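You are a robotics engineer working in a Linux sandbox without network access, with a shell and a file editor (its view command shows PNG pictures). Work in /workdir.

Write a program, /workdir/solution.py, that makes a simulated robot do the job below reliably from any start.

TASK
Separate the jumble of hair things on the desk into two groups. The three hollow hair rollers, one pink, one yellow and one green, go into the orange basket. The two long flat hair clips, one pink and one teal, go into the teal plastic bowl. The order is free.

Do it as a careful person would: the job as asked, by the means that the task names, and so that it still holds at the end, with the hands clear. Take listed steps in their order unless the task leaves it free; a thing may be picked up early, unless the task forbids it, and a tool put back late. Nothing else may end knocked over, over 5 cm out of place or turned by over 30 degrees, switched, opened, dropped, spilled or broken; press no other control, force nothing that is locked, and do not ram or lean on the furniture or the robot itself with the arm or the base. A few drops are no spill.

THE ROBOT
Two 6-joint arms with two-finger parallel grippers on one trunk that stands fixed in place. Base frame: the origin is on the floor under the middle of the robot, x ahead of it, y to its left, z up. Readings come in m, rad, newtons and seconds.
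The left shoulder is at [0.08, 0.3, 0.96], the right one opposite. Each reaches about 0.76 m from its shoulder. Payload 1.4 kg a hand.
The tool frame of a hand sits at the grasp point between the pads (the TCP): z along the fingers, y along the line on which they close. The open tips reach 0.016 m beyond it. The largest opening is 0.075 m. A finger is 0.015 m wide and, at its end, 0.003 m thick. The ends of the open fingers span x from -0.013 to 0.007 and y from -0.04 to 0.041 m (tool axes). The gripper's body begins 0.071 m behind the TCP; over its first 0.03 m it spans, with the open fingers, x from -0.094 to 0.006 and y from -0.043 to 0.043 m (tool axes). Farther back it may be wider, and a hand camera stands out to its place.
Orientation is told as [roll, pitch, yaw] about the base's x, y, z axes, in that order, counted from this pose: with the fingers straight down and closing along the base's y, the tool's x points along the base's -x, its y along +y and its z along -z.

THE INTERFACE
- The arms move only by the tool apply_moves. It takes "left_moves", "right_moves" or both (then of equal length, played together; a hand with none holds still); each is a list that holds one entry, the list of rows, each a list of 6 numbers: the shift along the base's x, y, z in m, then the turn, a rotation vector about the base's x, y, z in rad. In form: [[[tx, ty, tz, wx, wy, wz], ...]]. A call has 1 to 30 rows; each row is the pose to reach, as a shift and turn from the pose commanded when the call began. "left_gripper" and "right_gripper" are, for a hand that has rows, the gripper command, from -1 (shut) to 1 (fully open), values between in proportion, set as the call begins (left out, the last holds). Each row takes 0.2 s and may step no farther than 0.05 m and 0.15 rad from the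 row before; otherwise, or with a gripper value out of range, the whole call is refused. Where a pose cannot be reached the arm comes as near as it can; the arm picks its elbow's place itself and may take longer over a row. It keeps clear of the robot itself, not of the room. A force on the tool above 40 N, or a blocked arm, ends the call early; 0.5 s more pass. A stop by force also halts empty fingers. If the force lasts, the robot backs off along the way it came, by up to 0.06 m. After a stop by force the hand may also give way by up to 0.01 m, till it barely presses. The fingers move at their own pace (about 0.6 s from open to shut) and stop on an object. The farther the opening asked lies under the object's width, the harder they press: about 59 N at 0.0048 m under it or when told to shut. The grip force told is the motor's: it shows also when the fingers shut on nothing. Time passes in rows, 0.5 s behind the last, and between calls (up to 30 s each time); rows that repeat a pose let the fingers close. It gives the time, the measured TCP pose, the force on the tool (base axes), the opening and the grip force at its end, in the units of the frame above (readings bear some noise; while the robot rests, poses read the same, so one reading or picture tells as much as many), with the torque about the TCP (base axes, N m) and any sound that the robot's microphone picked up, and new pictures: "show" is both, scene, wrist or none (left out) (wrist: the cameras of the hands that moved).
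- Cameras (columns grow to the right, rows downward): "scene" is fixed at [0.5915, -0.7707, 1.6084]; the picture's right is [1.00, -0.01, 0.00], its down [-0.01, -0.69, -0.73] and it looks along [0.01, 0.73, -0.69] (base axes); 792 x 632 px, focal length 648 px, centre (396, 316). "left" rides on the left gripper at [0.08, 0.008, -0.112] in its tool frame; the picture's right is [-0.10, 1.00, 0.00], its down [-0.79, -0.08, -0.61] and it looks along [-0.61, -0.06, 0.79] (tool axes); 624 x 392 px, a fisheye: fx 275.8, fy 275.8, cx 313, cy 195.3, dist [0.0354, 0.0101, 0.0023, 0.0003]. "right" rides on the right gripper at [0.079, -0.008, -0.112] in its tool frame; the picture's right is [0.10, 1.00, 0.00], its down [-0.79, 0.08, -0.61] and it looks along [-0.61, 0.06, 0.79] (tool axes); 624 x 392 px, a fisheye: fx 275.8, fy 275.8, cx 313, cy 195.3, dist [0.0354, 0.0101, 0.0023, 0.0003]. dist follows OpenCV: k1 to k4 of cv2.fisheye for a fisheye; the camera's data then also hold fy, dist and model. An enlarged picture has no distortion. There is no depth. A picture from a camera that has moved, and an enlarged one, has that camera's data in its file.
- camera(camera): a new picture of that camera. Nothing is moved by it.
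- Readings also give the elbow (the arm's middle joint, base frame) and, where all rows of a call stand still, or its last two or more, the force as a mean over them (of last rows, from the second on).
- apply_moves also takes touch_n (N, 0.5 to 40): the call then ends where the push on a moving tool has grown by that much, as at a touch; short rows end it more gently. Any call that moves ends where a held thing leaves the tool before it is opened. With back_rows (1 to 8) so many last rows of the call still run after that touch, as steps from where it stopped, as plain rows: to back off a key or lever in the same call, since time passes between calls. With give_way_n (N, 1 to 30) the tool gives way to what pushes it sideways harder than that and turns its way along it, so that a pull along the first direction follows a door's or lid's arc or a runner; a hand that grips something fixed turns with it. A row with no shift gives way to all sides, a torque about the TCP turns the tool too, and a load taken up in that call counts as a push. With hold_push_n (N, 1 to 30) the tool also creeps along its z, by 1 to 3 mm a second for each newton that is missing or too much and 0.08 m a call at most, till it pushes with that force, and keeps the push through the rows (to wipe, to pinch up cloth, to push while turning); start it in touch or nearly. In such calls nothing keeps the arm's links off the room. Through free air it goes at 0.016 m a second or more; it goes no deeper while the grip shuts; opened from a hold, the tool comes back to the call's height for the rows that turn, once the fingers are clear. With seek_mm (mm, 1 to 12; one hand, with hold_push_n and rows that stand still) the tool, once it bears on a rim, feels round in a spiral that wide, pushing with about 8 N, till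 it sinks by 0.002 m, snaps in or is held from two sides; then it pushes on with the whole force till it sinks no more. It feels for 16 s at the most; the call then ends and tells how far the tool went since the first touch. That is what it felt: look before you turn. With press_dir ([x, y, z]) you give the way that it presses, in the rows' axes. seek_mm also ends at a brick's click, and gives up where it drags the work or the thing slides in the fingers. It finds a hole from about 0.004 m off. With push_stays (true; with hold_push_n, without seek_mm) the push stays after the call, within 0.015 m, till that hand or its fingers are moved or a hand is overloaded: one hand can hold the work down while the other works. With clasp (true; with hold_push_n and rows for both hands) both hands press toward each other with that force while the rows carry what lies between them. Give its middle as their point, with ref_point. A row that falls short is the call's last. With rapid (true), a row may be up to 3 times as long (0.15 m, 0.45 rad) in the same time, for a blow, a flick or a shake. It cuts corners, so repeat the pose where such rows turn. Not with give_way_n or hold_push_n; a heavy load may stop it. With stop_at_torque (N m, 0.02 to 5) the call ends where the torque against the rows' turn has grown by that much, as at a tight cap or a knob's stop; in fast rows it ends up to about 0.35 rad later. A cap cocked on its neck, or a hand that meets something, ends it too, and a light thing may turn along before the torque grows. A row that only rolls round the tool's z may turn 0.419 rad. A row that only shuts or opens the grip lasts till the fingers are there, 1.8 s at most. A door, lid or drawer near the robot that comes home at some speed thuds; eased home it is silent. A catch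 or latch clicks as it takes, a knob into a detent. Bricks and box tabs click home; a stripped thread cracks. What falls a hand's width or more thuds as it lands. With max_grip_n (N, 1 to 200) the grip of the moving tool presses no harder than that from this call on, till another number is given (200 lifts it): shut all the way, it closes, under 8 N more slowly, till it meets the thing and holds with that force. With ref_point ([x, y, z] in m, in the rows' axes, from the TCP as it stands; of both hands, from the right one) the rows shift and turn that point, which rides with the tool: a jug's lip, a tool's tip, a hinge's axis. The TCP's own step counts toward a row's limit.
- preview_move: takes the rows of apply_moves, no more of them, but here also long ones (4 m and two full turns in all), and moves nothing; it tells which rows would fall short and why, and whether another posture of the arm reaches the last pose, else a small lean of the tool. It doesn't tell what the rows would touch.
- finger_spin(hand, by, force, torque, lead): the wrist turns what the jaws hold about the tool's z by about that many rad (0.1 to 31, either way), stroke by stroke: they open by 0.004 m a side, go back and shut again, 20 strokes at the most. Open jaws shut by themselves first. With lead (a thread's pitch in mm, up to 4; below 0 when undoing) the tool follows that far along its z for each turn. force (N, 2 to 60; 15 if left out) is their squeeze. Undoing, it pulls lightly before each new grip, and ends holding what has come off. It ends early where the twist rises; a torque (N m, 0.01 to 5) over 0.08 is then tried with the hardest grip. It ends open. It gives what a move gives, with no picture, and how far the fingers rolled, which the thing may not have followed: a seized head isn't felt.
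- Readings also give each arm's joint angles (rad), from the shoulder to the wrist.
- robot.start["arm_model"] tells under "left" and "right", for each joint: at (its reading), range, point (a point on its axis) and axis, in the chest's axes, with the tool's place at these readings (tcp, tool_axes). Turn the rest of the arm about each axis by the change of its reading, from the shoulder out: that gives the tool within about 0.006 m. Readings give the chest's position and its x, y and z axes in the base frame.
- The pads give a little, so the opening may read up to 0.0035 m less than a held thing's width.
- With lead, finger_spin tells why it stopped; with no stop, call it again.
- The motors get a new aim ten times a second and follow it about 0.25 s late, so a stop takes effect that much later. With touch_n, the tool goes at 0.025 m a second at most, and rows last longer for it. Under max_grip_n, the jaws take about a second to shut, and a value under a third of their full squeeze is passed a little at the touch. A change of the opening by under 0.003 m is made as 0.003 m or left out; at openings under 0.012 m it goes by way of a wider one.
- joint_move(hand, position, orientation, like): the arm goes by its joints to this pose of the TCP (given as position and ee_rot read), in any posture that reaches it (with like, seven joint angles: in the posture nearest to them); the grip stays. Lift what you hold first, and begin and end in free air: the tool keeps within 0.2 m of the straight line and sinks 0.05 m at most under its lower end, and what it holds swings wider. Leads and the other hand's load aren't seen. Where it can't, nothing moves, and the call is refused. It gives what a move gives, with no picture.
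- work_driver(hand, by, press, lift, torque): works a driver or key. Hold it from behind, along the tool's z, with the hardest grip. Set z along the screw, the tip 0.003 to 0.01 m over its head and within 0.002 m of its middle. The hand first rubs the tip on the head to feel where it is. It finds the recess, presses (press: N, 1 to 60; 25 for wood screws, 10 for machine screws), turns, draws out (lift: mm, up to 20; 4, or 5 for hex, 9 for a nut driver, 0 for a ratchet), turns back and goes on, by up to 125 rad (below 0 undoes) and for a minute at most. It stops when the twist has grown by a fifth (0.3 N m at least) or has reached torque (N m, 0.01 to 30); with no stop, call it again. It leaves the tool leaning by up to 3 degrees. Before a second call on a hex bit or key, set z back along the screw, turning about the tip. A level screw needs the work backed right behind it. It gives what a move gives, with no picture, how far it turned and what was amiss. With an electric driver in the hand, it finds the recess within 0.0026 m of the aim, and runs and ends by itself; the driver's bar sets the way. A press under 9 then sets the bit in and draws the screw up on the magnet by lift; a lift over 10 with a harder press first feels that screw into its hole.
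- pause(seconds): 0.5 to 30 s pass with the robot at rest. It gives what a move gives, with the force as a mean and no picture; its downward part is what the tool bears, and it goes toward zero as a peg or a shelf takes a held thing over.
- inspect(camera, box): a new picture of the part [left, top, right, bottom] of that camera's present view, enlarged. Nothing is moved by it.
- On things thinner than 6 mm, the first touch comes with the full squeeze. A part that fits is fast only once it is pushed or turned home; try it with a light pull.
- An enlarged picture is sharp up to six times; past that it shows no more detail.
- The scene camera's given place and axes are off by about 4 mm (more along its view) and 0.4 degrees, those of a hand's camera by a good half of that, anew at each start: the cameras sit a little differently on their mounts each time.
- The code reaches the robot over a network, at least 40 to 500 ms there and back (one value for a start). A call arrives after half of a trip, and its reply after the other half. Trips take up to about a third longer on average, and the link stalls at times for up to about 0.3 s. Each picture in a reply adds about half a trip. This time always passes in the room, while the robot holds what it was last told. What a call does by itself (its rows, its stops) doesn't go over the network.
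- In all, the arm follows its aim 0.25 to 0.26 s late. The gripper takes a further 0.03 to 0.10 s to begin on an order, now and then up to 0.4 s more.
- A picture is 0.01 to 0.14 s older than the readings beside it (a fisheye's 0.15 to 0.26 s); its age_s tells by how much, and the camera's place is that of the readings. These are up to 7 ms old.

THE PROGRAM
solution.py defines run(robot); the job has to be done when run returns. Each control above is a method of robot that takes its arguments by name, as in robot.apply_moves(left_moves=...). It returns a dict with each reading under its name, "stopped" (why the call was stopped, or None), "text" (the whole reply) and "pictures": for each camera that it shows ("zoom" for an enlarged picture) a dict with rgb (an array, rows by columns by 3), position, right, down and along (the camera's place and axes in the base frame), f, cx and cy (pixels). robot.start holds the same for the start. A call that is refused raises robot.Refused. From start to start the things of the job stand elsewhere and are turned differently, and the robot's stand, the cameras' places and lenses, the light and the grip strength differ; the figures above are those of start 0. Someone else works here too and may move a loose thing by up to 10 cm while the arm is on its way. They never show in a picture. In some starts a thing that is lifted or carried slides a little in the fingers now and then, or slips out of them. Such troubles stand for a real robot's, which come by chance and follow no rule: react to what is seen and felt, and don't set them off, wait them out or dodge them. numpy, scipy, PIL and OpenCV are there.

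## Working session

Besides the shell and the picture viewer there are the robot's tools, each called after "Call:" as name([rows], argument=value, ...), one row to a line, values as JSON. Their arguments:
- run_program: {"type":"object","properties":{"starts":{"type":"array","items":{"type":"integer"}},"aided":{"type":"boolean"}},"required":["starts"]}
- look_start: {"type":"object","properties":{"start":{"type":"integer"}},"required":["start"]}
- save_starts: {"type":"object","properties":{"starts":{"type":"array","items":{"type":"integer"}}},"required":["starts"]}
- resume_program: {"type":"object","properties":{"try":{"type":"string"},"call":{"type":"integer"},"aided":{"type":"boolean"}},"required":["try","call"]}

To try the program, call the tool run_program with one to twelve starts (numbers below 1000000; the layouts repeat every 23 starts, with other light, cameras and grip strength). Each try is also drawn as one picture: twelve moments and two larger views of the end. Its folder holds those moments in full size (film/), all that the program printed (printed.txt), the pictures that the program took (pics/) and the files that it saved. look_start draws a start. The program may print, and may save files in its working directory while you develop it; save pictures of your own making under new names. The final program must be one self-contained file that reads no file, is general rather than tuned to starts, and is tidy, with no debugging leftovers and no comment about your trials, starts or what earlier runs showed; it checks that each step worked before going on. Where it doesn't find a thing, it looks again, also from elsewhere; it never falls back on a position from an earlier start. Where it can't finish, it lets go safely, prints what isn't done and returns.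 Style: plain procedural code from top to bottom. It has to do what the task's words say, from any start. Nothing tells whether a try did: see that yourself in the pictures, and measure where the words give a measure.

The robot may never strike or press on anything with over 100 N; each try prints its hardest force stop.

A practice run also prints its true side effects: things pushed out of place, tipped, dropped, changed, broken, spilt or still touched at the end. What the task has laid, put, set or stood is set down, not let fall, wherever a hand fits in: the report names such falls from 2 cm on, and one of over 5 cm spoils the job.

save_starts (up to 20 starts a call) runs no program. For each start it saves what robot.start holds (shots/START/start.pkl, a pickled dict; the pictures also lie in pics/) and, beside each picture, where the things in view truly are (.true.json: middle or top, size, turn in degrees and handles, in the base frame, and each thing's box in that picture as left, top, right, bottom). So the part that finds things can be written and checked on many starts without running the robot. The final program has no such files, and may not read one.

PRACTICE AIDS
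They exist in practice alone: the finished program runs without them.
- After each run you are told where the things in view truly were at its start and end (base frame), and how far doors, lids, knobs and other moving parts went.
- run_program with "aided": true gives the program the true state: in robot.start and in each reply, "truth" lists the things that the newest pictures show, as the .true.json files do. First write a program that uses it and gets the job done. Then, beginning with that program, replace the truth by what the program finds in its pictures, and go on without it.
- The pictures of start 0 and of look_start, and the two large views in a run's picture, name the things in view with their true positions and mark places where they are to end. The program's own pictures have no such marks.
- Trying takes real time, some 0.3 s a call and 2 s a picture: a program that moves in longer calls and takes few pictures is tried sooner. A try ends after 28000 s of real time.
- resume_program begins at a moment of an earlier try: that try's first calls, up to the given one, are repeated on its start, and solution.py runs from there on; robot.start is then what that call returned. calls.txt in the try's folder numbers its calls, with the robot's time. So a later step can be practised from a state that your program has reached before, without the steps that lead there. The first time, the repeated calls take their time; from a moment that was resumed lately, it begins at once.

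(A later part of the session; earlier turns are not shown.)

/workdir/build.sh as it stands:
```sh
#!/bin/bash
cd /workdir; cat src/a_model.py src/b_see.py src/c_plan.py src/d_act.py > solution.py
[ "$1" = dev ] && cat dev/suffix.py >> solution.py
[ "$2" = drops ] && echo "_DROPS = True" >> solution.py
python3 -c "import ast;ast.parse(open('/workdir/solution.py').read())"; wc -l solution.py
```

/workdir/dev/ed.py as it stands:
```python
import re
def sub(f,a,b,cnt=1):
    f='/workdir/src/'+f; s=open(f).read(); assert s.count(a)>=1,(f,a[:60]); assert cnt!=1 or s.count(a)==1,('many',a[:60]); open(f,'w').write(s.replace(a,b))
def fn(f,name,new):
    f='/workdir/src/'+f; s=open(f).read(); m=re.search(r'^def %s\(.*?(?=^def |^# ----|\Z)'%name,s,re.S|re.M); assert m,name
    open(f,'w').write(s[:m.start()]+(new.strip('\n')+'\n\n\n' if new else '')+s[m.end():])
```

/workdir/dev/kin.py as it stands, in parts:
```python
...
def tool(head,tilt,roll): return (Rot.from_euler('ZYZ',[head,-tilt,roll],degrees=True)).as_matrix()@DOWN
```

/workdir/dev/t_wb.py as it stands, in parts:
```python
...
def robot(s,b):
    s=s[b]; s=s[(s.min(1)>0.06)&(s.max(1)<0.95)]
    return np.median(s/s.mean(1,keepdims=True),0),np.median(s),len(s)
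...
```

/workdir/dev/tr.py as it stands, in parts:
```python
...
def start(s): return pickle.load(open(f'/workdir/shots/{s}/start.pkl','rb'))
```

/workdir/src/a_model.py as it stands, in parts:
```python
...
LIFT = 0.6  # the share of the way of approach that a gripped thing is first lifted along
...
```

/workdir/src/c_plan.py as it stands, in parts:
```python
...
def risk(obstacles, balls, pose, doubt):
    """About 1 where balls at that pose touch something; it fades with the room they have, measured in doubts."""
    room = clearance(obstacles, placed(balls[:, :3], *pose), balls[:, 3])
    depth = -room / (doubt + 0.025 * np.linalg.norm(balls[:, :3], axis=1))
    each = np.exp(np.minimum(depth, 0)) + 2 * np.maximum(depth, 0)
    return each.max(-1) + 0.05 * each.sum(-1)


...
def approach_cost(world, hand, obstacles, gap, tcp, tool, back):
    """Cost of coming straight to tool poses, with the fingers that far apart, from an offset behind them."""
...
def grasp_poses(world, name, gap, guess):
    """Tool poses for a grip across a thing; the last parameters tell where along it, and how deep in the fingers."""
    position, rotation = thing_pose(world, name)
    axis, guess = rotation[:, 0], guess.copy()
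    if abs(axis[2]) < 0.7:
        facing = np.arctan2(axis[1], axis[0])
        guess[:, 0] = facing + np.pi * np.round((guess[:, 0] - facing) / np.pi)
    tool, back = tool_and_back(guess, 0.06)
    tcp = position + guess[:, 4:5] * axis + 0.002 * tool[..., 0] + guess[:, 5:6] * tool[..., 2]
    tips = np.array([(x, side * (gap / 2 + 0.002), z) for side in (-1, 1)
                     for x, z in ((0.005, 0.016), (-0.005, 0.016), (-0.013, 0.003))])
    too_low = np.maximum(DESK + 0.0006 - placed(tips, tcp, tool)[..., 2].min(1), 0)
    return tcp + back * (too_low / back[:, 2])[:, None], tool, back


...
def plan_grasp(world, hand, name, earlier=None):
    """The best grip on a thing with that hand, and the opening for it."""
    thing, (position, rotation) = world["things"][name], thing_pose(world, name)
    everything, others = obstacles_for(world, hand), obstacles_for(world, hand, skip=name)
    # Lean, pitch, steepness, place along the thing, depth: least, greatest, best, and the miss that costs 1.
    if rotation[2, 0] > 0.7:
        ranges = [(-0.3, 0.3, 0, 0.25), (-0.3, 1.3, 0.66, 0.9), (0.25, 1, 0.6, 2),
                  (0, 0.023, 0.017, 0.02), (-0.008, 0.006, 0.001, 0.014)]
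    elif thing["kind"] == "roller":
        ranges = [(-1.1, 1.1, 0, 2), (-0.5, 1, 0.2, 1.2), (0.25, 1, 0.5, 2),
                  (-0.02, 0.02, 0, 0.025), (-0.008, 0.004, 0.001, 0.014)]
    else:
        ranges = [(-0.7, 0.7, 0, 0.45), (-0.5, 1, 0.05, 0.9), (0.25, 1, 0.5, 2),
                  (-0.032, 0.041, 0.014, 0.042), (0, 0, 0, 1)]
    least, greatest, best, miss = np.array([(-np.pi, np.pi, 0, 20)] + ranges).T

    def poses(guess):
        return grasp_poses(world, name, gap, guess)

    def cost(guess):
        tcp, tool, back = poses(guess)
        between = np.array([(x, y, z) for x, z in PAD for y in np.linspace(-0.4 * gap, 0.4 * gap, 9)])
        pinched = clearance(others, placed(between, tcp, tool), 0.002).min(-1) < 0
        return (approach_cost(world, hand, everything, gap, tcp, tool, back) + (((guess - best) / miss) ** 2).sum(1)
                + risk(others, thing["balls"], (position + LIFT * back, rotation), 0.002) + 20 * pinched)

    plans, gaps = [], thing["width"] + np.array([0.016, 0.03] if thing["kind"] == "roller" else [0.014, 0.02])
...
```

View /workdir/dev/m1.png

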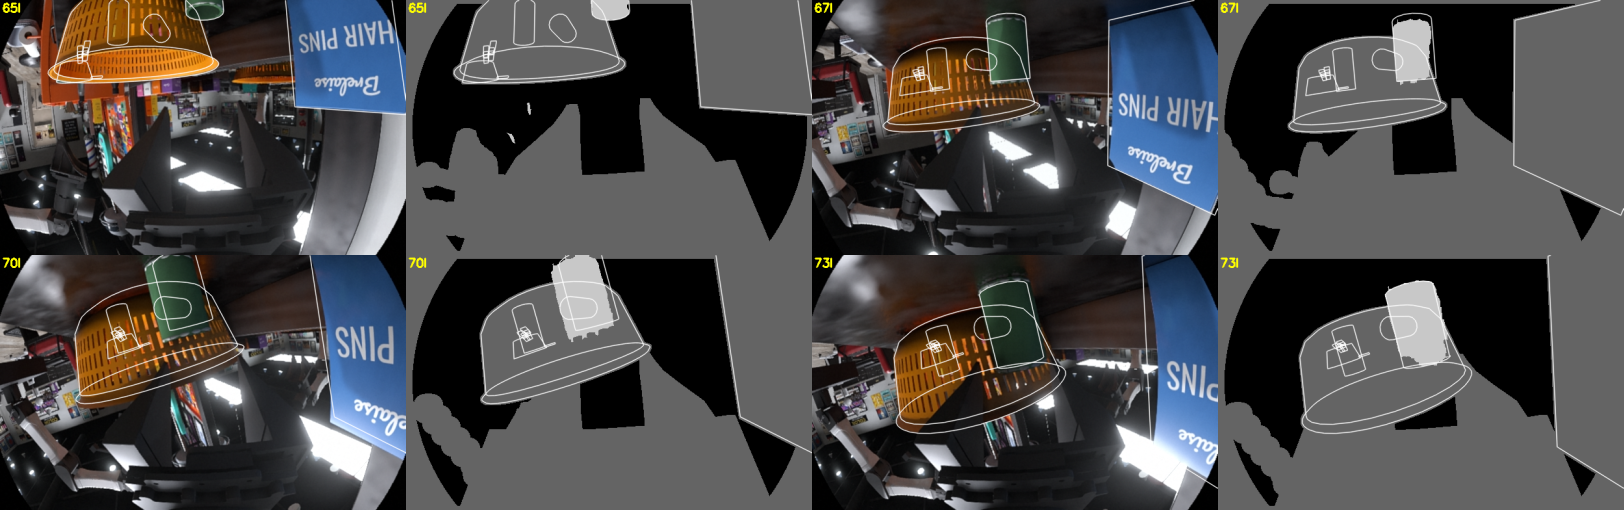

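```bash
cd /workdir && python3 dev/rp.py 020:30 2 1 raw teal_clip 99r 104r 99s 104s; cat dev/devlog.py | head -120
```

```text
import sys,time,pickle,traceback,numpy as np,copy
def truth_of(T,DESK=0.843):
    out={}; clips=[t for t in T if t['name']=='sectioning clip']
    for t in T:
        n=t['name']
        if 'size' not in t: continue
        c=np.array(t['centre']); a=np.radians(t['yaw'])
        if n=='hair roller': n={0.036:'pink',0.04:'green',0.03:'yellow'}.get(min(t['size']),'x')+' roller'
        elif n=='roller basket': n='basket'; c[2]=DESK
        elif n=='tint bowl': n='bowl'; c=c-0.0175*np.array([np.cos(a),np.sin(a),0]); c[2]=DESK
        elif n=='hair pins box': n='pin box'; c[2]=DESK
        elif n=='sectioning clip' and len(clips)==2: n='pink clip' if t is clips[0] else 'teal clip'; c[2]+=0.003
        else: continue
        out[n]=(c,a,t.get('tilt',0))
    return out
def short(n): return {'basket':'BA','bowl':'BO','pin box':'PB'}.get(n) or n[0]+n.split()[1][0]
def report(G,w,tr):
    o=[]
    for n,t in w['things'].items():
        s=short(n)
        if not t['where']: o.append(s+':NONE'); continue
        s+={'desk':'','goal':'@G'}.get(t['where'],'@H')
        p,R=G['thing_pose'](w,n)
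        if n not in tr: s+=':?'
        else:
            s+=':%.0f,%.0f,%.0f'%tuple((p-tr[n][0])*1000)
            if t['kind']=='roller': s+='/t%.0f(%d)'%(np.degrees(np.arccos(min(1,abs(R[2,0])))),tr[n][2]) if (R[2,0]<0.99 or tr[n][2]) else ''
            elif n!='basket':
                s+='/%.0f'%(((np.degrees(np.arctan2(R[1,0],R[0,0])-tr[n][1])+90)%(180 if n=='pin box' else 360))-90)
                if R[2,2]<0.99 or tr[n][2]: s+='/t%.0f(%d)'%(np.degrees(np.arccos(min(1,R[2,2]))),tr[n][2])
            elif tr[n][2]: s+='/TILT%d'%tr[n][2]
        if 'dbg' in t and t['where'] in('desk','goal'): s+='[%.1f/%.1f]'%t['dbg']
        o.append(s)
    return ' '.join(o).replace('-0,','0,').replace(',-0',',0')
def wrap(G):
    np.set_printoptions(suppress=True)
    run=G['run']; S=dict(tr={},t=0,n=0,f=None,replies=[],snaps={})
    def log(*a):
        print('#%d %.0fs'%(S['n'],S['t']),*a,file=S['f'],flush=True)
    G['_log']=log
    def hook(name,after):
        if name not in G: return
        f=G[name]
        def g(*a,**k):
            t=time.process_time(); r=f(*a,**k); after(r,time.process_time()-t,*a,**k); return r
        G[name]=g
    f0=G['absorb']
    def absorb(w,p):
        S['w']=w; S['snaps'][S['n']]=pickle.dumps({k:v for k,v in w.items() if k!='robot'}); return f0(w,p)
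    G['absorb']=absorb
    hook('absorb',lambda r,dt,w,p:log('LOOK',''.join(c[0] for c in p),'%.1f'%dt,report(G,w,S['tr']),('CHANGED '+str(r)) if r else ''))
    def dbg(r,dt,w,v,c,n,p,R):
        if sys._getframe(2).f_code.co_name=='recheck': w['things'][n]['dbg']=(r[0][0],r[1][0])
    hook('support',dbg)
    hook('plan_grasp',lambda r,dt,w,h,n,*a,**k:log('grasp',h,n,'%.2f gap%.0f'%(r['cost'],r['gap']*1e3),np.round(r['guess'],3)))
    hook('plan_release',lambda r,dt,w,h,n,*a,**k:log('release',n,'%.2f'%r['cost'],np.round(r['guess'],3)))
    hook('plan_path',lambda r,dt,w,h,*a,**k:log('path',h,'risk %.2f'%r[1]))
    hook('settle',lambda r,dt,w,h,p,R,tol,*a,**k:log('settle',h,r,'tol%.1f'%(tol*1e3),'at',np.round(p,3),'miss',np.round((G['hand_pose'](w,h)[0]-p)*1e3,1),'%.1fdeg'%np.degrees(np.linalg.norm(G['turn_between'](G['hand_pose'](w,h)[1],R))),'F',S['r'][h+'_ft_force']))
    hook('set_gap',lambda r,dt,w,h,g:log('gap',h,'%.1f -> %.1f'%(g*1e3,w['arms'][h]['gap']*1e3),S['r'][h+'_gripper_force']))
    hook('pick',lambda r,dt,w,h,n,*a:log('PICK',h,n,bool(r)))
    hook('place',lambda r,dt,w,h,n,*a:log('PLACE',h,n,w['things'][n]['where']))
    class Proxy:
        def __init__(s,rb): s.rb=rb; s.start=rb.start; s.Refused=rb.Refused
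        def __getattr__(s,name):
            def call(**k):
                if k.get('show') and 'w' in S and S['drops']:
                    for h in G['HANDS']:
                        n=G['held_by'](S['w'],h)
                        if n in S['drops']:
                            S['drops'][n]-=1
                            if S['drops'][n]<0:
                                del S['drops'][n]; log('NOTE test drop of',n,np.round(G['thing_pose'](S['w'],n)[0],3))
                                for g in (2*(S['w']['things'][n]['width']+0.008)/0.075-1,-1): call(**{h+'_moves':G['STILL'],h+'_gripper':g})
                try: r=getattr(s.rb,name)(**k)
                except s.rb.Refused as e: log('REFUSED',e); raise
                S['n']+=1; S['t']=r.get('t',S['t']); S['r']=r
                if 'truth' in r:
                    tr=truth_of(r['truth'])
                    for n,v in tr.items():
                        if n in S['tr'] and 'w' in S and n in S['w']['things'] and S['w']['things'][n]['where'] not in('left','right') and np.linalg.norm(v[0]-S['tr'][n][0])>(0.003 if ' ' not in n else 0.008): log('  truth moved',n,np.round((v[0]-S['tr'][n][0])*1e3))
                    S['tr'].update(tr)
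                if r.get('stopped'): log('STOPPED',r['stopped'])
                for key in r:
                    if 'reach' in key or 'sound' in key or 'heard' in key: log('NOTE',key,r[key])
                S['replies'].append((S['n'],name,k,{a:b for a,b in r.items() if a!='pictures'},{c:{a:b for a,b in p.items() if a!='rgb'} for c,p in r.get('pictures',{}).items()}))
                return r
            return call
    def new_run(robot):
        S.update(f=open('log.txt','w'),n=0,t=0,replies=[],snaps={},tr=truth_of(robot.start.get('truth',[]))); t=time.time()
        rg=np.random.default_rng(int(abs(robot.start['left_position'][0]*1e4+robot.start['right_position'][1]*1e6)))
        S['drops']={str(rg.choice(c)):int(rg.choice([0,0,1,1,2,3])) for c in (['pink roller','green roller','yellow roller'],['pink clip','teal clip'])} if G.get('_DROPS') else {}
        try: run(Proxy(robot))
        except Exception: log(traceback.format_exc()); print(traceback.format_exc()[-600:])
        log('END real %.0fs cpu %.0fs'%(time.time()-t,time.process_time()))
        pickle.dump((S['replies'],S['snaps']),open('log.pkl','wb'))
    return new_run
```

View /workdir/dev/m1.png

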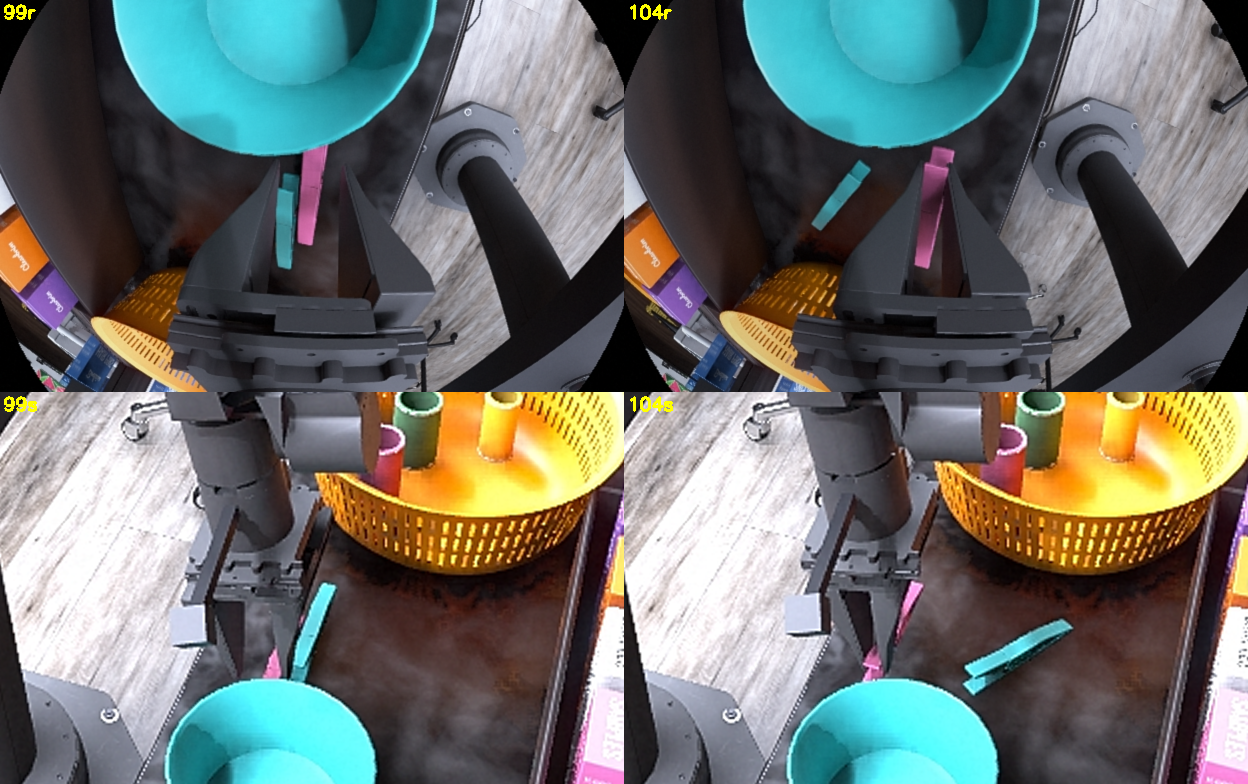

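```bash
cd /workdir && sed -n 98,106p runs/020_start30/calls.txt | cut -c1-200; cat > solution.py <<'EOF'
STILL = [[[0.0] * 6]]
def show(r):
    print(r.get('t'), r['right_finger_gap'], r['right_gripper_force'], [(t['centre'], t['yaw'], t.get('tilt')) for t in r['truth'] if t['name'] == 'sectioning clip'])
def run(robot):
    show(robot.start)
    show(robot.apply_moves(right_moves=STILL, right_gripper=-1, max_grip_n=20))
    show(robot.apply_moves(right_moves=STILL))
EOF
```

```text
98 319.6 s apply_moves
99 320.6 s apply_moves
100 324.2 s apply_moves
101 325.1 s apply_moves
102 327.6 s apply_moves
103 329.5 s apply_moves
104 330.4 s apply_moves
105 332.8 s apply_moves
106 339.0 s apply_moves
```

Call:
resume_program(try="020_start30", call=101, aided=true)

```text
start 30: the program ran to its end; ended at 329 s after 2 calls; force stops 0; side effects: sectioning clip jaw is still touched; picture: runs/021_start30/film.png
truly, at the start (base frame, m): hair roller middle [0.642, 0.117, 0.874], turned -103.0 degrees; roller basket middle [0.594, -0.08, 0.897], turned -93.0 degrees; hair roller middle [0.507, 0.259, 0.874], turned 155.0 degrees; hair roller middle [0.62, 0.288, 0.874], turned 7.0 degrees; sectioning clip middle [0.505, -0.295, 0.847], turned -91.0 degrees; tint bowl middle [0.529, -0.433, 0.872], turned -93.0 degrees; sectioning clip middle [0.521, -0.258, 0.847], turned -91.0 degrees; sectioning clip jaw middle [0.504, -0.302, 0.854], turned to -0.0 degrees (shut 0.0, open 24.0); sectioning clip jaw middle [0.521, -0.265, 0.854], turned to -0.0 degrees (shut 0.0, open 24.0); second station desk right drawer middle [0.554, -0.415, 0.735], slid to 0.0 (shut 0.0, open 0.25); hair ties box middle [0.571, -0.579, 0.863], turned -93.0 degrees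; balayage board middle [0.562, 0.585, 1.057], turned -31.0 degrees; sample box middle [0.732, -0.298, 0.893], turned -93.0 degrees; samples box middle [0.73, -0.33, 0.914], turned -93.0 degrees; samples box middle [0.734, -0.264, 0.914], turned -93.0 degrees; samples box middle [0.726, -0.396, 0.914], turned -93.0 degrees
truly, at the end (base frame, m): hair roller middle [0.539, -0.099, 0.878], turned -71.0 degrees; roller basket middle [0.595, -0.08, 0.897], turned -93.0 degrees; hair roller middle [0.559, -0.04, 0.878], turned 118.0 degrees; hair roller middle [0.627, -0.016, 0.878], turned -58.0 degrees; sectioning clip middle [0.509, -0.295, 0.848], turned -94.0 degrees; tint bowl middle [0.529, -0.433, 0.872], turned -93.0 degrees; sectioning clip middle [0.586, -0.265, 0.847], turned -126.0 degrees; sectioning clip jaw middle [0.508, -0.302, 0.854], turned to -0.0 degrees (shut 0.0, open 24.0); sectioning clip jaw middle [0.582, -0.27, 0.854], turned to -0.0 degrees (shut 0.0, open 24.0); second station desk right drawer middle [0.554, -0.415, 0.735], slid to 0.0 (shut 0.0, open 0.25); samples box middle [0.73, -0.33, 0.914], turned -93.0 degrees; sample box middle [0.732, -0.298, 0.893], turned -93.0 degrees; samples box middle [0.726, -0.396, 0.914], turned -93.0 degrees; samples box middle [0.734, -0.264, 0.914], turned -93.0 degrees; hair ties box middle [0.571, -0.579, 0.863], turned -93.0 degrees; samples box middle [0.738, -0.198, 0.914], turned -93.0 degrees
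truly, parts that move: sectioning clip jaw turns from 0 (shut) to 24 (open) degrees: -0 at the start, -0 to -0 on the way, -0 at the end; sectioning clip jaw turns from 0 (shut) to 24 (open) degrees: -0 at the start, -0 to -0 on the way, -0 at the end; second station desk right drawer slides from 0 (shut) to 250 (open) mm: 0 at the start, 0 to 0 on the way, 0 at the end; second station desk left drawer slides from 0 (shut) to 250 (open) mm: 0 at the start, 0 to 0 on the way, 0 at the end; sectioning clip jaw turns from 0 (shut) to 24 (open) degrees: -0 at the start, -0 to -0 on the way, -0 at the end; sectioning clip jaw turns from 0 (shut) to 24 (open) degrees: -0 at the start, -0 to -0 on the way, -0 at the end
325.1 0.0331 0.1 [([0.505, -0.295, 0.847], -91.0, 0), ([0.521, -0.258, 0.847], -91.0, 0)]
327.6 0.0116 21.6 [([0.509, -0.295, 0.848], -94.0, 0), ([0.586, -0.265, 0.847], -126.0, 0)]
328.5 0.0116 22.0 [([0.509, -0.295, 0.848], -94.0, 0), ([0.586, -0.265, 0.847], -126.0, 0)]
```

```bash
cd /workdir && cat > solution.py <<'EOF'
STILL = [[[0.0] * 6]]
def show(r):
    print(r.get('t'), r['right_finger_gap'], r['right_gripper_force'], [(t['centre'], t['yaw'], t.get('tilt')) for t in r['truth'] if t['name'] == 'sectioning clip'])
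def run(robot):
    show(robot.start)
    show(robot.apply_moves(right_moves=STILL, right_gripper=-1, max_grip_n=3))
    show(robot.apply_moves(right_moves=STILL))
    show(robot.apply_moves(right_moves=STILL, right_gripper=-1, max_grip_n=20))
    show(robot.apply_moves(right_moves=STILL))
EOF
```

```text
(no output)
```

Call:
resume_program(try="020_start30", call=101, aided=true)

```text
start 30: the program ran to its end; ended at 330 s after 4 calls; force stops 0; side effects: sectioning clip jaw is still touched; picture: runs/022_start30/film.png
truly, at the start (base frame, m): hair roller middle [0.642, 0.117, 0.874], turned -103.0 degrees; roller basket middle [0.594, -0.08, 0.897], turned -93.0 degrees; hair roller middle [0.507, 0.259, 0.874], turned 155.0 degrees; hair roller middle [0.62, 0.288, 0.874], turned 7.0 degrees; sectioning clip middle [0.505, -0.295, 0.847], turned -91.0 degrees; tint bowl middle [0.529, -0.433, 0.872], turned -93.0 degrees; sectioning clip middle [0.521, -0.258, 0.847], turned -91.0 degrees; sectioning clip jaw middle [0.504, -0.302, 0.854], turned to -0.0 degrees (shut 0.0, open 24.0); sectioning clip jaw middle [0.521, -0.265, 0.854], turned to -0.0 degrees (shut 0.0, open 24.0); second station desk right drawer middle [0.554, -0.415, 0.735], slid to 0.0 (shut 0.0, open 0.25); hair ties box middle [0.571, -0.579, 0.863], turned -93.0 degrees; balayage board middle [0.562, 0.585, 1.057], turned -31.0 degrees; sample box middle [0.732, -0.298, 0.893], turned -93.0 degrees; samples box middle [0.73, -0.33, 0.914], turned -93.0 degrees; samples box middle [0.734, -0.264, 0.914], turned -93.0 degrees; samples box middle [0.726, -0.396, 0.914], turned -93.0 degrees
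truly, at the end (base frame, m): hair roller middle [0.539, -0.099, 0.878], turned -71.0 degrees; roller basket middle [0.595, -0.08, 0.897], turned -93.0 degrees; hair roller middle [0.559, -0.04, 0.878], turned 118.0 degrees; hair roller middle [0.627, -0.016, 0.878], turned -58.0 degrees; sectioning clip middle [0.508, -0.296, 0.848], turned -93.0 degrees; tint bowl middle [0.529, -0.433, 0.872], turned -93.0 degrees; sectioning clip middle [0.591, -0.265, 0.847], turned -129.0 degrees; sectioning clip jaw middle [0.507, -0.302, 0.854], turned to -0.0 degrees (shut 0.0, open 24.0); sectioning clip jaw middle [0.587, -0.27, 0.854], turned to -0.0 degrees (shut 0.0, open 24.0); second station desk right drawer middle [0.554, -0.415, 0.735], slid to 0.0 (shut 0.0, open 0.25); samples box middle [0.73, -0.33, 0.914], turned -93.0 degrees; sample box middle [0.732, -0.298, 0.893], turned -93.0 degrees; samples box middle [0.726, -0.396, 0.914], turned -93.0 degrees; samples box middle [0.734, -0.264, 0.914], turned -93.0 degrees; hair ties box middle [0.571, -0.579, 0.863], turned -93.0 degrees; samples box middle [0.738, -0.198, 0.914], turned -93.0 degrees
truly, parts that move: sectioning clip jaw turns from 0 (shut) to 24 (open) degrees: -0 at the start, -0 to -0 on the way, -0 at the end; sectioning clip jaw turns from 0 (shut) to 24 (open) degrees: -0 at the start, -0 to -0 on the way, -0 at the end; second station desk right drawer slides from 0 (shut) to 250 (open) mm: 0 at the start, 0 to 0 on the way, 0 at the end; sectioning clip jaw turns from 0 (shut) to 24 (open) degrees: -0 at the start, -0 to -0 on the way, -0 at the end; sectioning clip jaw turns from 0 (shut) to 24 (open) degrees: -0 at the start, -0 to -0 on the way, -0 at the end; sectioning clip jaw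 turns from 0 (shut) to 24 (open) degrees: -0 at the start, -0 to -0 on the way, -0 at the end
325.1 0.0331 0.1 [([0.505, -0.295, 0.847], -91.0, 0), ([0.521, -0.258, 0.847], -91.0, 0)]
327.4 0.0122 6.4 [([0.508, -0.296, 0.848], -93.0, 1), ([0.591, -0.265, 0.847], -129.0, 0)]
328.3 0.0122 6.7 [([0.508, -0.296, 0.848], -93.0, 1), ([0.591, -0.265, 0.847], -129.0, 0)]
329.2 0.0116 18.4 [([0.508, -0.296, 0.848], -93.0, 1), ([0.591, -0.265, 0.847], -129.0, 0)]
330.1 0.0116 18.2 [([0.508, -0.296, 0.848], -93.0, 1), ([0.591, -0.265, 0.847], -129.0, 0)]
```

Call:
resume_program(try="020_start108", call=92, aided=true)

```text
start 108: the program ran to its end; ended at 301 s after 4 calls; force stops 0; side effects: sectioning clip is still touched; sectioning clip jaw is still touched; picture: runs/023_start108/film.png
truly, at the start (base frame, m): hair roller middle [0.623, 0.226, 0.874], turned -97.0 degrees; roller basket middle [0.641, 0.031, 0.897], turned -94.0 degrees; hair roller middle [0.682, 0.275, 0.874], turned -87.0 degrees; hair roller middle [0.687, 0.2, 0.874], turned 128.0 degrees; sectioning clip middle [0.549, -0.183, 0.847], turned -92.0 degrees; tint bowl middle [0.571, -0.321, 0.872], turned -94.0 degrees; sectioning clip middle [0.566, -0.146, 0.847], turned -92.0 degrees; sectioning clip jaw middle [0.549, -0.189, 0.854], turned to -0.0 degrees (shut 0.0, open 24.0); sectioning clip jaw middle [0.565, -0.153, 0.854], turned to -0.0 degrees (shut 0.0, open 24.0); second station desk right drawer middle [0.597, -0.303, 0.735], slid to 0.0 (shut 0.0, open 0.25); hair ties box middle [0.611, -0.468, 0.863], turned -94.0 degrees; hair oil bottle middle [0.546, -0.543, 0.908], turned -94.0 degrees; second station desk left drawer middle [0.627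, 0.12, 0.735], slid to 0.0 (shut 0.0, open 0.25); samples box middle [0.769, -0.286, 0.914], turned -94.0 degrees; hair gel bottle middle [0.707, -0.525, 0.898], turned -94.0 degrees; samples box middle [0.774, -0.22, 0.914], turned -94.0 degrees
truly, at the end (base frame, m): hair roller middle [0.643, 0.1, 0.878], turned -82.0 degrees; roller basket middle [0.641, 0.031, 0.897], turned -94.0 degrees; hair roller middle [0.585, 0.052, 0.878], turned -113.0 degrees; hair roller middle [0.621, -0.004, 0.861], turned 131.0 degrees; sectioning clip middle [0.553, -0.183, 0.849], turned -92.0 degrees; tint bowl middle [0.571, -0.321, 0.872], turned -94.0 degrees; sectioning clip middle [0.574, -0.145, 0.847], turned -84.0 degrees; sectioning clip jaw middle [0.552, -0.189, 0.855], turned to -0.0 degrees (shut 0.0, open 24.0); sectioning clip jaw middle [0.574, -0.152, 0.854], turned to -0.0 degrees (shut 0.0, open 24.0); second station desk right drawer middle [0.597, -0.303, 0.735], slid to 0.0 (shut 0.0, open 0.25); sample box middle [0.776, -0.189, 0.893], turned -94.0 degrees; samples box middle [0.774, -0.22, 0.914], turned -94.0 degrees; samples box middle [0.769, -0.286, 0.914], turned -94.0 degrees; samples box middle [0.779, -0.155, 0.914], turned -94.0 degrees; samples box middle [0.783, -0.089, 0.914], turned -94.0 degrees; second station desk left drawer middle [0.627, 0.12, 0.735], slid to 0.0 (shut 0.0, open 0.25)
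truly, parts that move: sectioning clip jaw turns from 0 (shut) to 24 (open) degrees: -0 at the start, -0 to -0 on the way, -0 at the end; sectioning clip jaw turns from 0 (shut) to 24 (open) degrees: -0 at the start, -0 to -0 on the way, -0 at the end; second station desk right drawer slides from 0 (shut) to 250 (open) mm: 0 at the start, 0 to 0 on the way, 0 at the end; second station desk left drawer slides from 0 (shut) to 250 (open) mm: 0 at the start, 0 to 0 on the way, 0 at the end; sectioning clip jaw turns from 0 (shut) to 24 (open) degrees: -0 at the start, -0 to -0 on the way, -0 at the end; sectioning clip jaw turns from 0 (shut) to 24 (open) degrees: -0 at the start, -0 to -0 on the way, -0 at the end
294.1 0.033 0.0 [([0.549, -0.183, 0.847], -92.0, 0), ([0.566, -0.146, 0.847], -92.0, 0)]
296.7 0.0119 4.8 [([0.553, -0.183, 0.849], -92.0, 10), ([0.574, -0.145, 0.847], -84.0, 0)]
297.9 0.0119 4.4 [([0.553, -0.183, 0.849], -92.0, 10), ([0.574, -0.145, 0.847], -84.0, 0)]
299.6 0.0117 22.3 [([0.553, -0.183, 0.849], -92.0, 10), ([0.574, -0.145, 0.847], -84.0, 0)]
300.7 0.0114 22.3 [([0.553, -0.183, 0.849], -92.0, 10), ([0.574, -0.145, 0.847], -84.0, 0)]
```

```bash
cd /workdir && cat > solution.py <<'EOF'
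STILL = [[[0.0] * 6]]
def show(r):
    print(r.get('t'), r['right_position'], r['right_finger_gap'], r['right_gripper_force'], [(t['centre'], t['yaw'], t.get('tilt')) for t in r['truth'] if t['name'] == 'sectioning clip'])
def run(robot):
    show(robot.start)
    x0 = robot.start['right_position'][0]
    for _ in range(8):
        r = robot.apply_moves(right_moves=[[[-0.0015, 0, 0, 0, 0, 0]]])
        if r['right_position'][0] < x0 - 0.003: break
    show(r)
    show(robot.apply_moves(right_moves=STILL, right_gripper=-1, max_grip_n=20))
EOF
```

```text
(no output)
```

Call:
resume_program(try="020_start30", call=101, aided=true)

```text
start 30: the program ran to its end; ended at 329 s after 3 calls; force stops 0; side effects: sectioning clip is still touched; sectioning clip jaw is still touched; picture: runs/024_start30/film.png
truly, at the start (base frame, m): hair roller middle [0.642, 0.117, 0.874], turned -103.0 degrees; roller basket middle [0.594, -0.08, 0.897], turned -93.0 degrees; hair roller middle [0.507, 0.259, 0.874], turned 155.0 degrees; hair roller middle [0.62, 0.288, 0.874], turned 7.0 degrees; sectioning clip middle [0.505, -0.295, 0.847], turned -91.0 degrees; tint bowl middle [0.529, -0.433, 0.872], turned -93.0 degrees; sectioning clip middle [0.521, -0.258, 0.847], turned -91.0 degrees; sectioning clip jaw middle [0.504, -0.302, 0.854], turned to -0.0 degrees (shut 0.0, open 24.0); sectioning clip jaw middle [0.521, -0.265, 0.854], turned to -0.0 degrees (shut 0.0, open 24.0); second station desk right drawer middle [0.554, -0.415, 0.735], slid to 0.0 (shut 0.0, open 0.25); hair ties box middle [0.571, -0.579, 0.863], turned -93.0 degrees; balayage board middle [0.562, 0.585, 1.057], turned -31.0 degrees; sample box middle [0.732, -0.298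, 0.893], turned -93.0 degrees; samples box middle [0.73, -0.33, 0.914], turned -93.0 degrees; samples box middle [0.734, -0.264, 0.914], turned -93.0 degrees; samples box middle [0.726, -0.396, 0.914], turned -93.0 degrees
truly, at the end (base frame, m): hair roller middle [0.539, -0.099, 0.878], turned -71.0 degrees; roller basket middle [0.595, -0.08, 0.897], turned -93.0 degrees; hair roller middle [0.559, -0.04, 0.878], turned 118.0 degrees; hair roller middle [0.627, -0.016, 0.878], turned -58.0 degrees; sectioning clip middle [0.502, -0.295, 0.848], turned -92.0 degrees; tint bowl middle [0.529, -0.433, 0.872], turned -93.0 degrees; sectioning clip middle [0.521, -0.258, 0.847], turned -91.0 degrees; sectioning clip jaw middle [0.5, -0.302, 0.855], turned to -0.0 degrees (shut 0.0, open 24.0); sectioning clip jaw middle [0.521, -0.265, 0.854], turned to -0.0 degrees (shut 0.0, open 24.0); second station desk right drawer middle [0.554, -0.415, 0.735], slid to 0.0 (shut 0.0, open 0.25); samples box middle [0.73, -0.33, 0.914], turned -93.0 degrees; sample box middle [0.732, -0.298, 0.893], turned -93.0 degrees; samples box middle [0.726, -0.396, 0.914], turned -93.0 degrees; samples box middle [0.734, -0.264, 0.914], turned -93.0 degrees; hair ties box middle [0.571, -0.579, 0.863], turned -93.0 degrees; samples box middle [0.738, -0.198, 0.914], turned -93.0 degrees
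truly, parts that move: sectioning clip jaw turns from 0 (shut) to 24 (open) degrees: -0 at the start, -0 to -0 on the way, -0 at the end; sectioning clip jaw turns from 0 (shut) to 24 (open) degrees: -0 at the start, -0 to -0 on the way, -0 at the end; second station desk right drawer slides from 0 (shut) to 250 (open) mm: 0 at the start, 0 to 0 on the way, 0 at the end; sectioning clip jaw turns from 0 (shut) to 24 (open) degrees: -0 at the start, -0 to -0 on the way, -0 at the end
325.1 [0.5036, -0.3352, 0.8728] 0.0331 0.1 [([0.505, -0.295, 0.847], -91.0, 0), ([0.521, -0.258, 0.847], -91.0, 0)]
326.9 [0.4986, -0.3346, 0.8675] 0.0328 0.1 [([0.505, -0.295, 0.847], -91.0, 0), ([0.521, -0.258, 0.847], -91.0, 0)]
329.4 [0.4981, -0.3352, 0.8679] 0.0113 17.8 [([0.502, -0.295, 0.848], -92.0, 8), ([0.521, -0.258, 0.847], -91.0, 0)]
```

```bash
cd /workdir && rm -rf runs/02[1-4]_* && python3 - <<'EOF'
import sys; sys.path.insert(0,'/workdir/dev')
from ed import *
import inspect; print(inspect.getsource(sub))
sub('c_plan','''    """Tool poses for a grip across a thing; the last parameters tell where along it, and how deep in the fingers."""''',
'''    """Tool poses for a grip across a thing; the last parameters tell how far along it, how deep and how far aside."""''')
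sub('c_plan','''    tcp = position + guess[:, 4:5] * axis + 0.002 * tool[..., 0] + guess[:, 5:6] * tool[..., 2]
''','''    along, depth, aside = guess.T[4:, :, None]
    tcp = position + along * axis + 0.002 * tool[..., 0] + aside * tool[..., 1] + depth * tool[..., 2]
''')
sub('c_plan','''    # Lean, pitch, steepness, place along the thing, depth: least, greatest, best, and the miss that costs 1.''',
'''    # Lean, pitch, steepness, along, depth, aside: least, greatest, best, and the miss that costs 1.''')
sub('c_plan','''(0, 0.023, 0.017, 0.02), (-0.008, 0.006, 0.001, 0.014)]''','''(0, 0.023, 0.017, 0.02), (-0.008, 0.006, 0.001, 0.014), (0, 0, 0, 1)]''')
sub('c_plan','''(-0.02, 0.02, 0, 0.025), (-0.008, 0.004, 0.001, 0.014)]''','''(-0.02, 0.02, 0, 0.025), (-0.008, 0.004, 0.001, 0.014), (0, 0, 0, 1)]''')
sub('c_plan','''(-0.032, 0.041, 0.014, 0.042), (0, 0, 0, 1)]''','''(-0.032, 0.041, 0.014, 0.042), (0, 0, 0, 1), (-0.004, 0.004, 0, 0.012)]''')
sub('c_plan','''        return (approach_cost(world, hand, everything, gap, tcp, tool, back) + (((guess - best) / miss) ** 2).sum(1)
                + risk(others, thing["balls"], (position + LIFT * back, rotation), 0.002) + 20 * pinched)
''','''        centred = position + guess[:, 6:] * tool[..., 1]
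        brushed = sum(risk(others, thing["balls"], (centred + share * back, rotation), 0.002) for share in (0.03, LIFT))
        return (approach_cost(world, hand, everything, gap, tcp, tool, back) + (((guess - best) / miss) ** 2).sum(1)
                + brushed + 20 * pinched)
''')
EOF
awk 'length>120' src/*.py; cat dev/t_clip.py
```

```text
def sub(f,a,b,cnt=1):
    f='/workdir/src/'+f; s=open(f).read(); assert s.count(a)>=1,(f,a[:60]); assert cnt!=1 or s.count(a)==1,('many',a[:60]); open(f,'w').write(s.replace(a,b))

from rp import *
import re, multiprocessing as mp
def dense(gap):
    F=np.array(FINGER)[::-1]; o=[]
    for z in np.arange(-0.058,0.0146,0.0015):
        b,f,t=(np.interp(z,F[:,0],F[:,k]) for k in (1,2,3))
        for s in(-1,1):
            for x in np.linspace(b+t/2,f-t/2,8): o.append((x,s*(gap+t)/2,z,t/2))
    return np.array(o)
def room(w,name,p,balls):
    return 1e3*(distance_to(w['things'][name],(placed(balls[:,:3],p['tcp'],p['tool'])-thing_pose(w,name)[0])@thing_pose(w,name)[1])-balls[:,3]).min()
def one(d):
    r=Run(d); L=open(r.d+'/log.txt').read().split('\n')
    i=[k for k,l in enumerate(L) if 'tol1.5' in l][0]; l=[x for x in L[:i] if ' grasp ' in x][-1]
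    n=int(l.split()[0][1:]); name=' '.join(l.split()[4:6]); gap=int(re.search(r'gap(\d+)',l)[1])/1e3; g=np.array(l.split('[')[1][:-1].split(),float)
    other='teal clip' if name=='pink clip' else 'pink clip'
    w=r.world(n); absorb(w,r.pics(n))
    if not w['things'][other]['where']: return d+' none'
    n2=[m for m in r.looks if m>n][:3][-1]; mv=np.linalg.norm(r.truth(n2)[other][0]-r.truth(n)[other][0])*1e3
    t,R,b=grasp_poses(w,name,gap,g[None]); old=dict(tcp=t[0],tool=R[0]); new=plan_grasp(w,'right',name)
    f=lambda p,gap:'other %4.1f bowl %4.1f'%(room(w,other,p,dense(gap)),room(w,'bowl',p,np.vstack([dense(gap),HAND_BODY])))
    return '%-8s %s moved %3.0f | old %s %s | new %.2f g%.0f %s %s'%(d,name[0],mv,np.round(g[[1,2,4]],3),f(old,gap),new['cost'],new['gap']*1e3,np.round(new['guess'][[1,2,4]],3),f(new,new['gap']))
if __name__=='__main__':
    np.set_printoptions(suppress=True)
    ds=[os.path.basename(d).replace('_start',':') for a in sys.argv[1:] for d in sorted(glob.glob('/workdir/runs/%s_start*'%a))]
    with mp.Pool(2) as p:
        for o in p.imap(one,ds): print(o,flush=True)Traceback (most recent call last):
  File "<stdin>", line 4, in <module>
  File "/workdir/dev/ed.py", line 3, in sub
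    f='/workdir/src/'+f; s=open(f).read(); assert s.count(a)>=1,(f,a[:60]); assert cnt!=1 or s.count(a)==1,('many',a[:60]); open(f,'w').write(s.replace(a,b))
                           ~~~~^^^
FileNotFoundError: [Errno 2] No such file or directory: '/workdir/src/c_plan'
```

```bash
cd /workdir && python3 - <<'EOF'
import sys; sys.path.insert(0,'/workdir/dev')
from ed import *
F='c_plan.py'
sub(F,'''    """Tool poses for a grip across a thing; the last parameters tell where along it, and how deep in the fingers."""''',
'''    """Tool poses for a grip across a thing; the last parameters tell how far along it, how deep and how far aside."""''')
sub(F,'''    tcp = position + guess[:, 4:5] * axis + 0.002 * tool[..., 0] + guess[:, 5:6] * tool[..., 2]
''','''    along, depth, aside = guess.T[4:, :, None]
    tcp = position + along * axis + 0.002 * tool[..., 0] + aside * tool[..., 1] + depth * tool[..., 2]
''')
sub(F,'''    # Lean, pitch, steepness, place along the thing, depth: least, greatest, best, and the miss that costs 1.''',
'''    # Lean, pitch, steepness, along, depth, aside: least, greatest, best, and the miss that costs 1.''')
sub(F,'''(0, 0.023, 0.017, 0.02), (-0.008, 0.006, 0.001, 0.014)]''','''(0, 0.023, 0.017, 0.02), (-0.008, 0.006, 0.001, 0.014), (0, 0, 0, 1)]''')
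sub(F,'''(-0.02, 0.02, 0, 0.025), (-0.008, 0.004, 0.001, 0.014)]''','''(-0.02, 0.02, 0, 0.025), (-0.008, 0.004, 0.001, 0.014), (0, 0, 0, 1)]''')
sub(F,'''(-0.032, 0.041, 0.014, 0.042), (0, 0, 0, 1)]''','''(-0.032, 0.041, 0.014, 0.042), (0, 0, 0, 1), (-0.004, 0.004, 0, 0.012)]''')
sub(F,'''        return (approach_cost(world, hand, everything, gap, tcp, tool, back) + (((guess - best) / miss) ** 2).sum(1)
                + risk(others, thing["balls"], (position + LIFT * back, rotation), 0.002) + 20 * pinched)
''','''        centred = position + guess[:, 6:] * tool[..., 1]
        brushed = [risk(others, thing["balls"], (centred + share * back, rotation), 0.002) for share in (0.03, LIFT)]
        return (approach_cost(world, hand, everything, gap, tcp, tool, back) + (((guess - best) / miss) ** 2).sum(1)
                + np.maximum(*brushed) + 20 * pinched)
''')
s=open('/workdir/dev/t_clip.py').read().replace("t,R,b=grasp_poses(w,name,gap,g[None])","g=np.r_[g,0][:7]; t,R,b=grasp_poses(w,name,gap,g[None])").replace("new['guess'][[1,2,4]],3","new['guess'][[1,2,4,6]],4")
open('/workdir/dev/t_clip.py','w').write(s)
EOF
awk 'length>120' src/*.py; ./build.sh dev; python3 dev/t_clip.py 020
```

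```text
1162 solution.py
020:102  p moved   1 | old [-0.126 -0.078  0.038] other  6.6 bowl 10.0 | new 0.68 g33 [-0.1108  0.1428  0.0306  0.0024] other  5.1 bowl  6.9
020:108  p moved   8 | old [-0.144  0.029  0.034] other  6.8 bowl 11.1 | new 0.66 g33 [-0.0774  0.1692  0.0306  0.0022] other  5.4 bowl  7.4
020:211  p moved   0 | old [-0.137  0.033  0.035] other  5.8 bowl  8.0 | new 0.75 g33 [-0.1341  0.1701  0.0302  0.0024] other  4.9 bowl  6.4
020:30   p moved  65 | old [-0.19  -0.011  0.036] other  5.0 bowl  7.7 | new 0.90 g33 [-0.1068  0.0833  0.0341  0.0025] other  4.1 bowl  5.1
020:310  p moved   0 | old [-0.129  0.043  0.034] other  5.2 bowl 15.2 | new 0.62 g33 [ 0.0661  0.0746  0.0283 -0.0026] other  5.5 bowl  8.1
020:318  p moved   0 | old [-0.114  0.059  0.035] other  5.2 bowl  8.2 | new 0.79 g33 [-0.1322  0.1789  0.0312  0.0021] other  4.9 bowl  6.6
020:319  p moved   8 | old [-0.133  0.034  0.034] other  5.0 bowl  5.8 | new 0.76 g33 [ 0.1611  0.1372  0.0286 -0.0014] other  5.3 bowl  7.3
020:325  p moved   0 | old [-0.119 -0.047  0.037] other  6.4 bowl  9.6 | new 0.70 g33 [-0.112   0.1577  0.0302  0.0022] other  5.0 bowl  6.8
020:333  p moved   0 | old [-0.134  0.053  0.035] other  5.5 bowl  7.1 | new 0.80 g33 [-0.1001  0.089   0.034   0.0016] other  4.8 bowl  6.2
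020:371  p moved   0 | old [-0.176 -0.036  0.035] other  7.1 bowl 10.9 | new 0.68 g33 [-0.1016  0.1259  0.0307  0.0023] other  5.3 bowl  7.2
020:384  p moved   1 | old [-0.131  0.019  0.034] other  6.6 bowl 48.9 | new 0.63 g33 [ 0.0413  0.0479  0.0274 -0.0029] other  5.3 bowl 11.9
020:392  p moved   0 | old [-0.062  0.184  0.031] other  6.0 bowl 15.4 | new 0.67 g33 [-0.0551  0.2118  0.0298  0.0028] other  5.4 bowl 16.7
```

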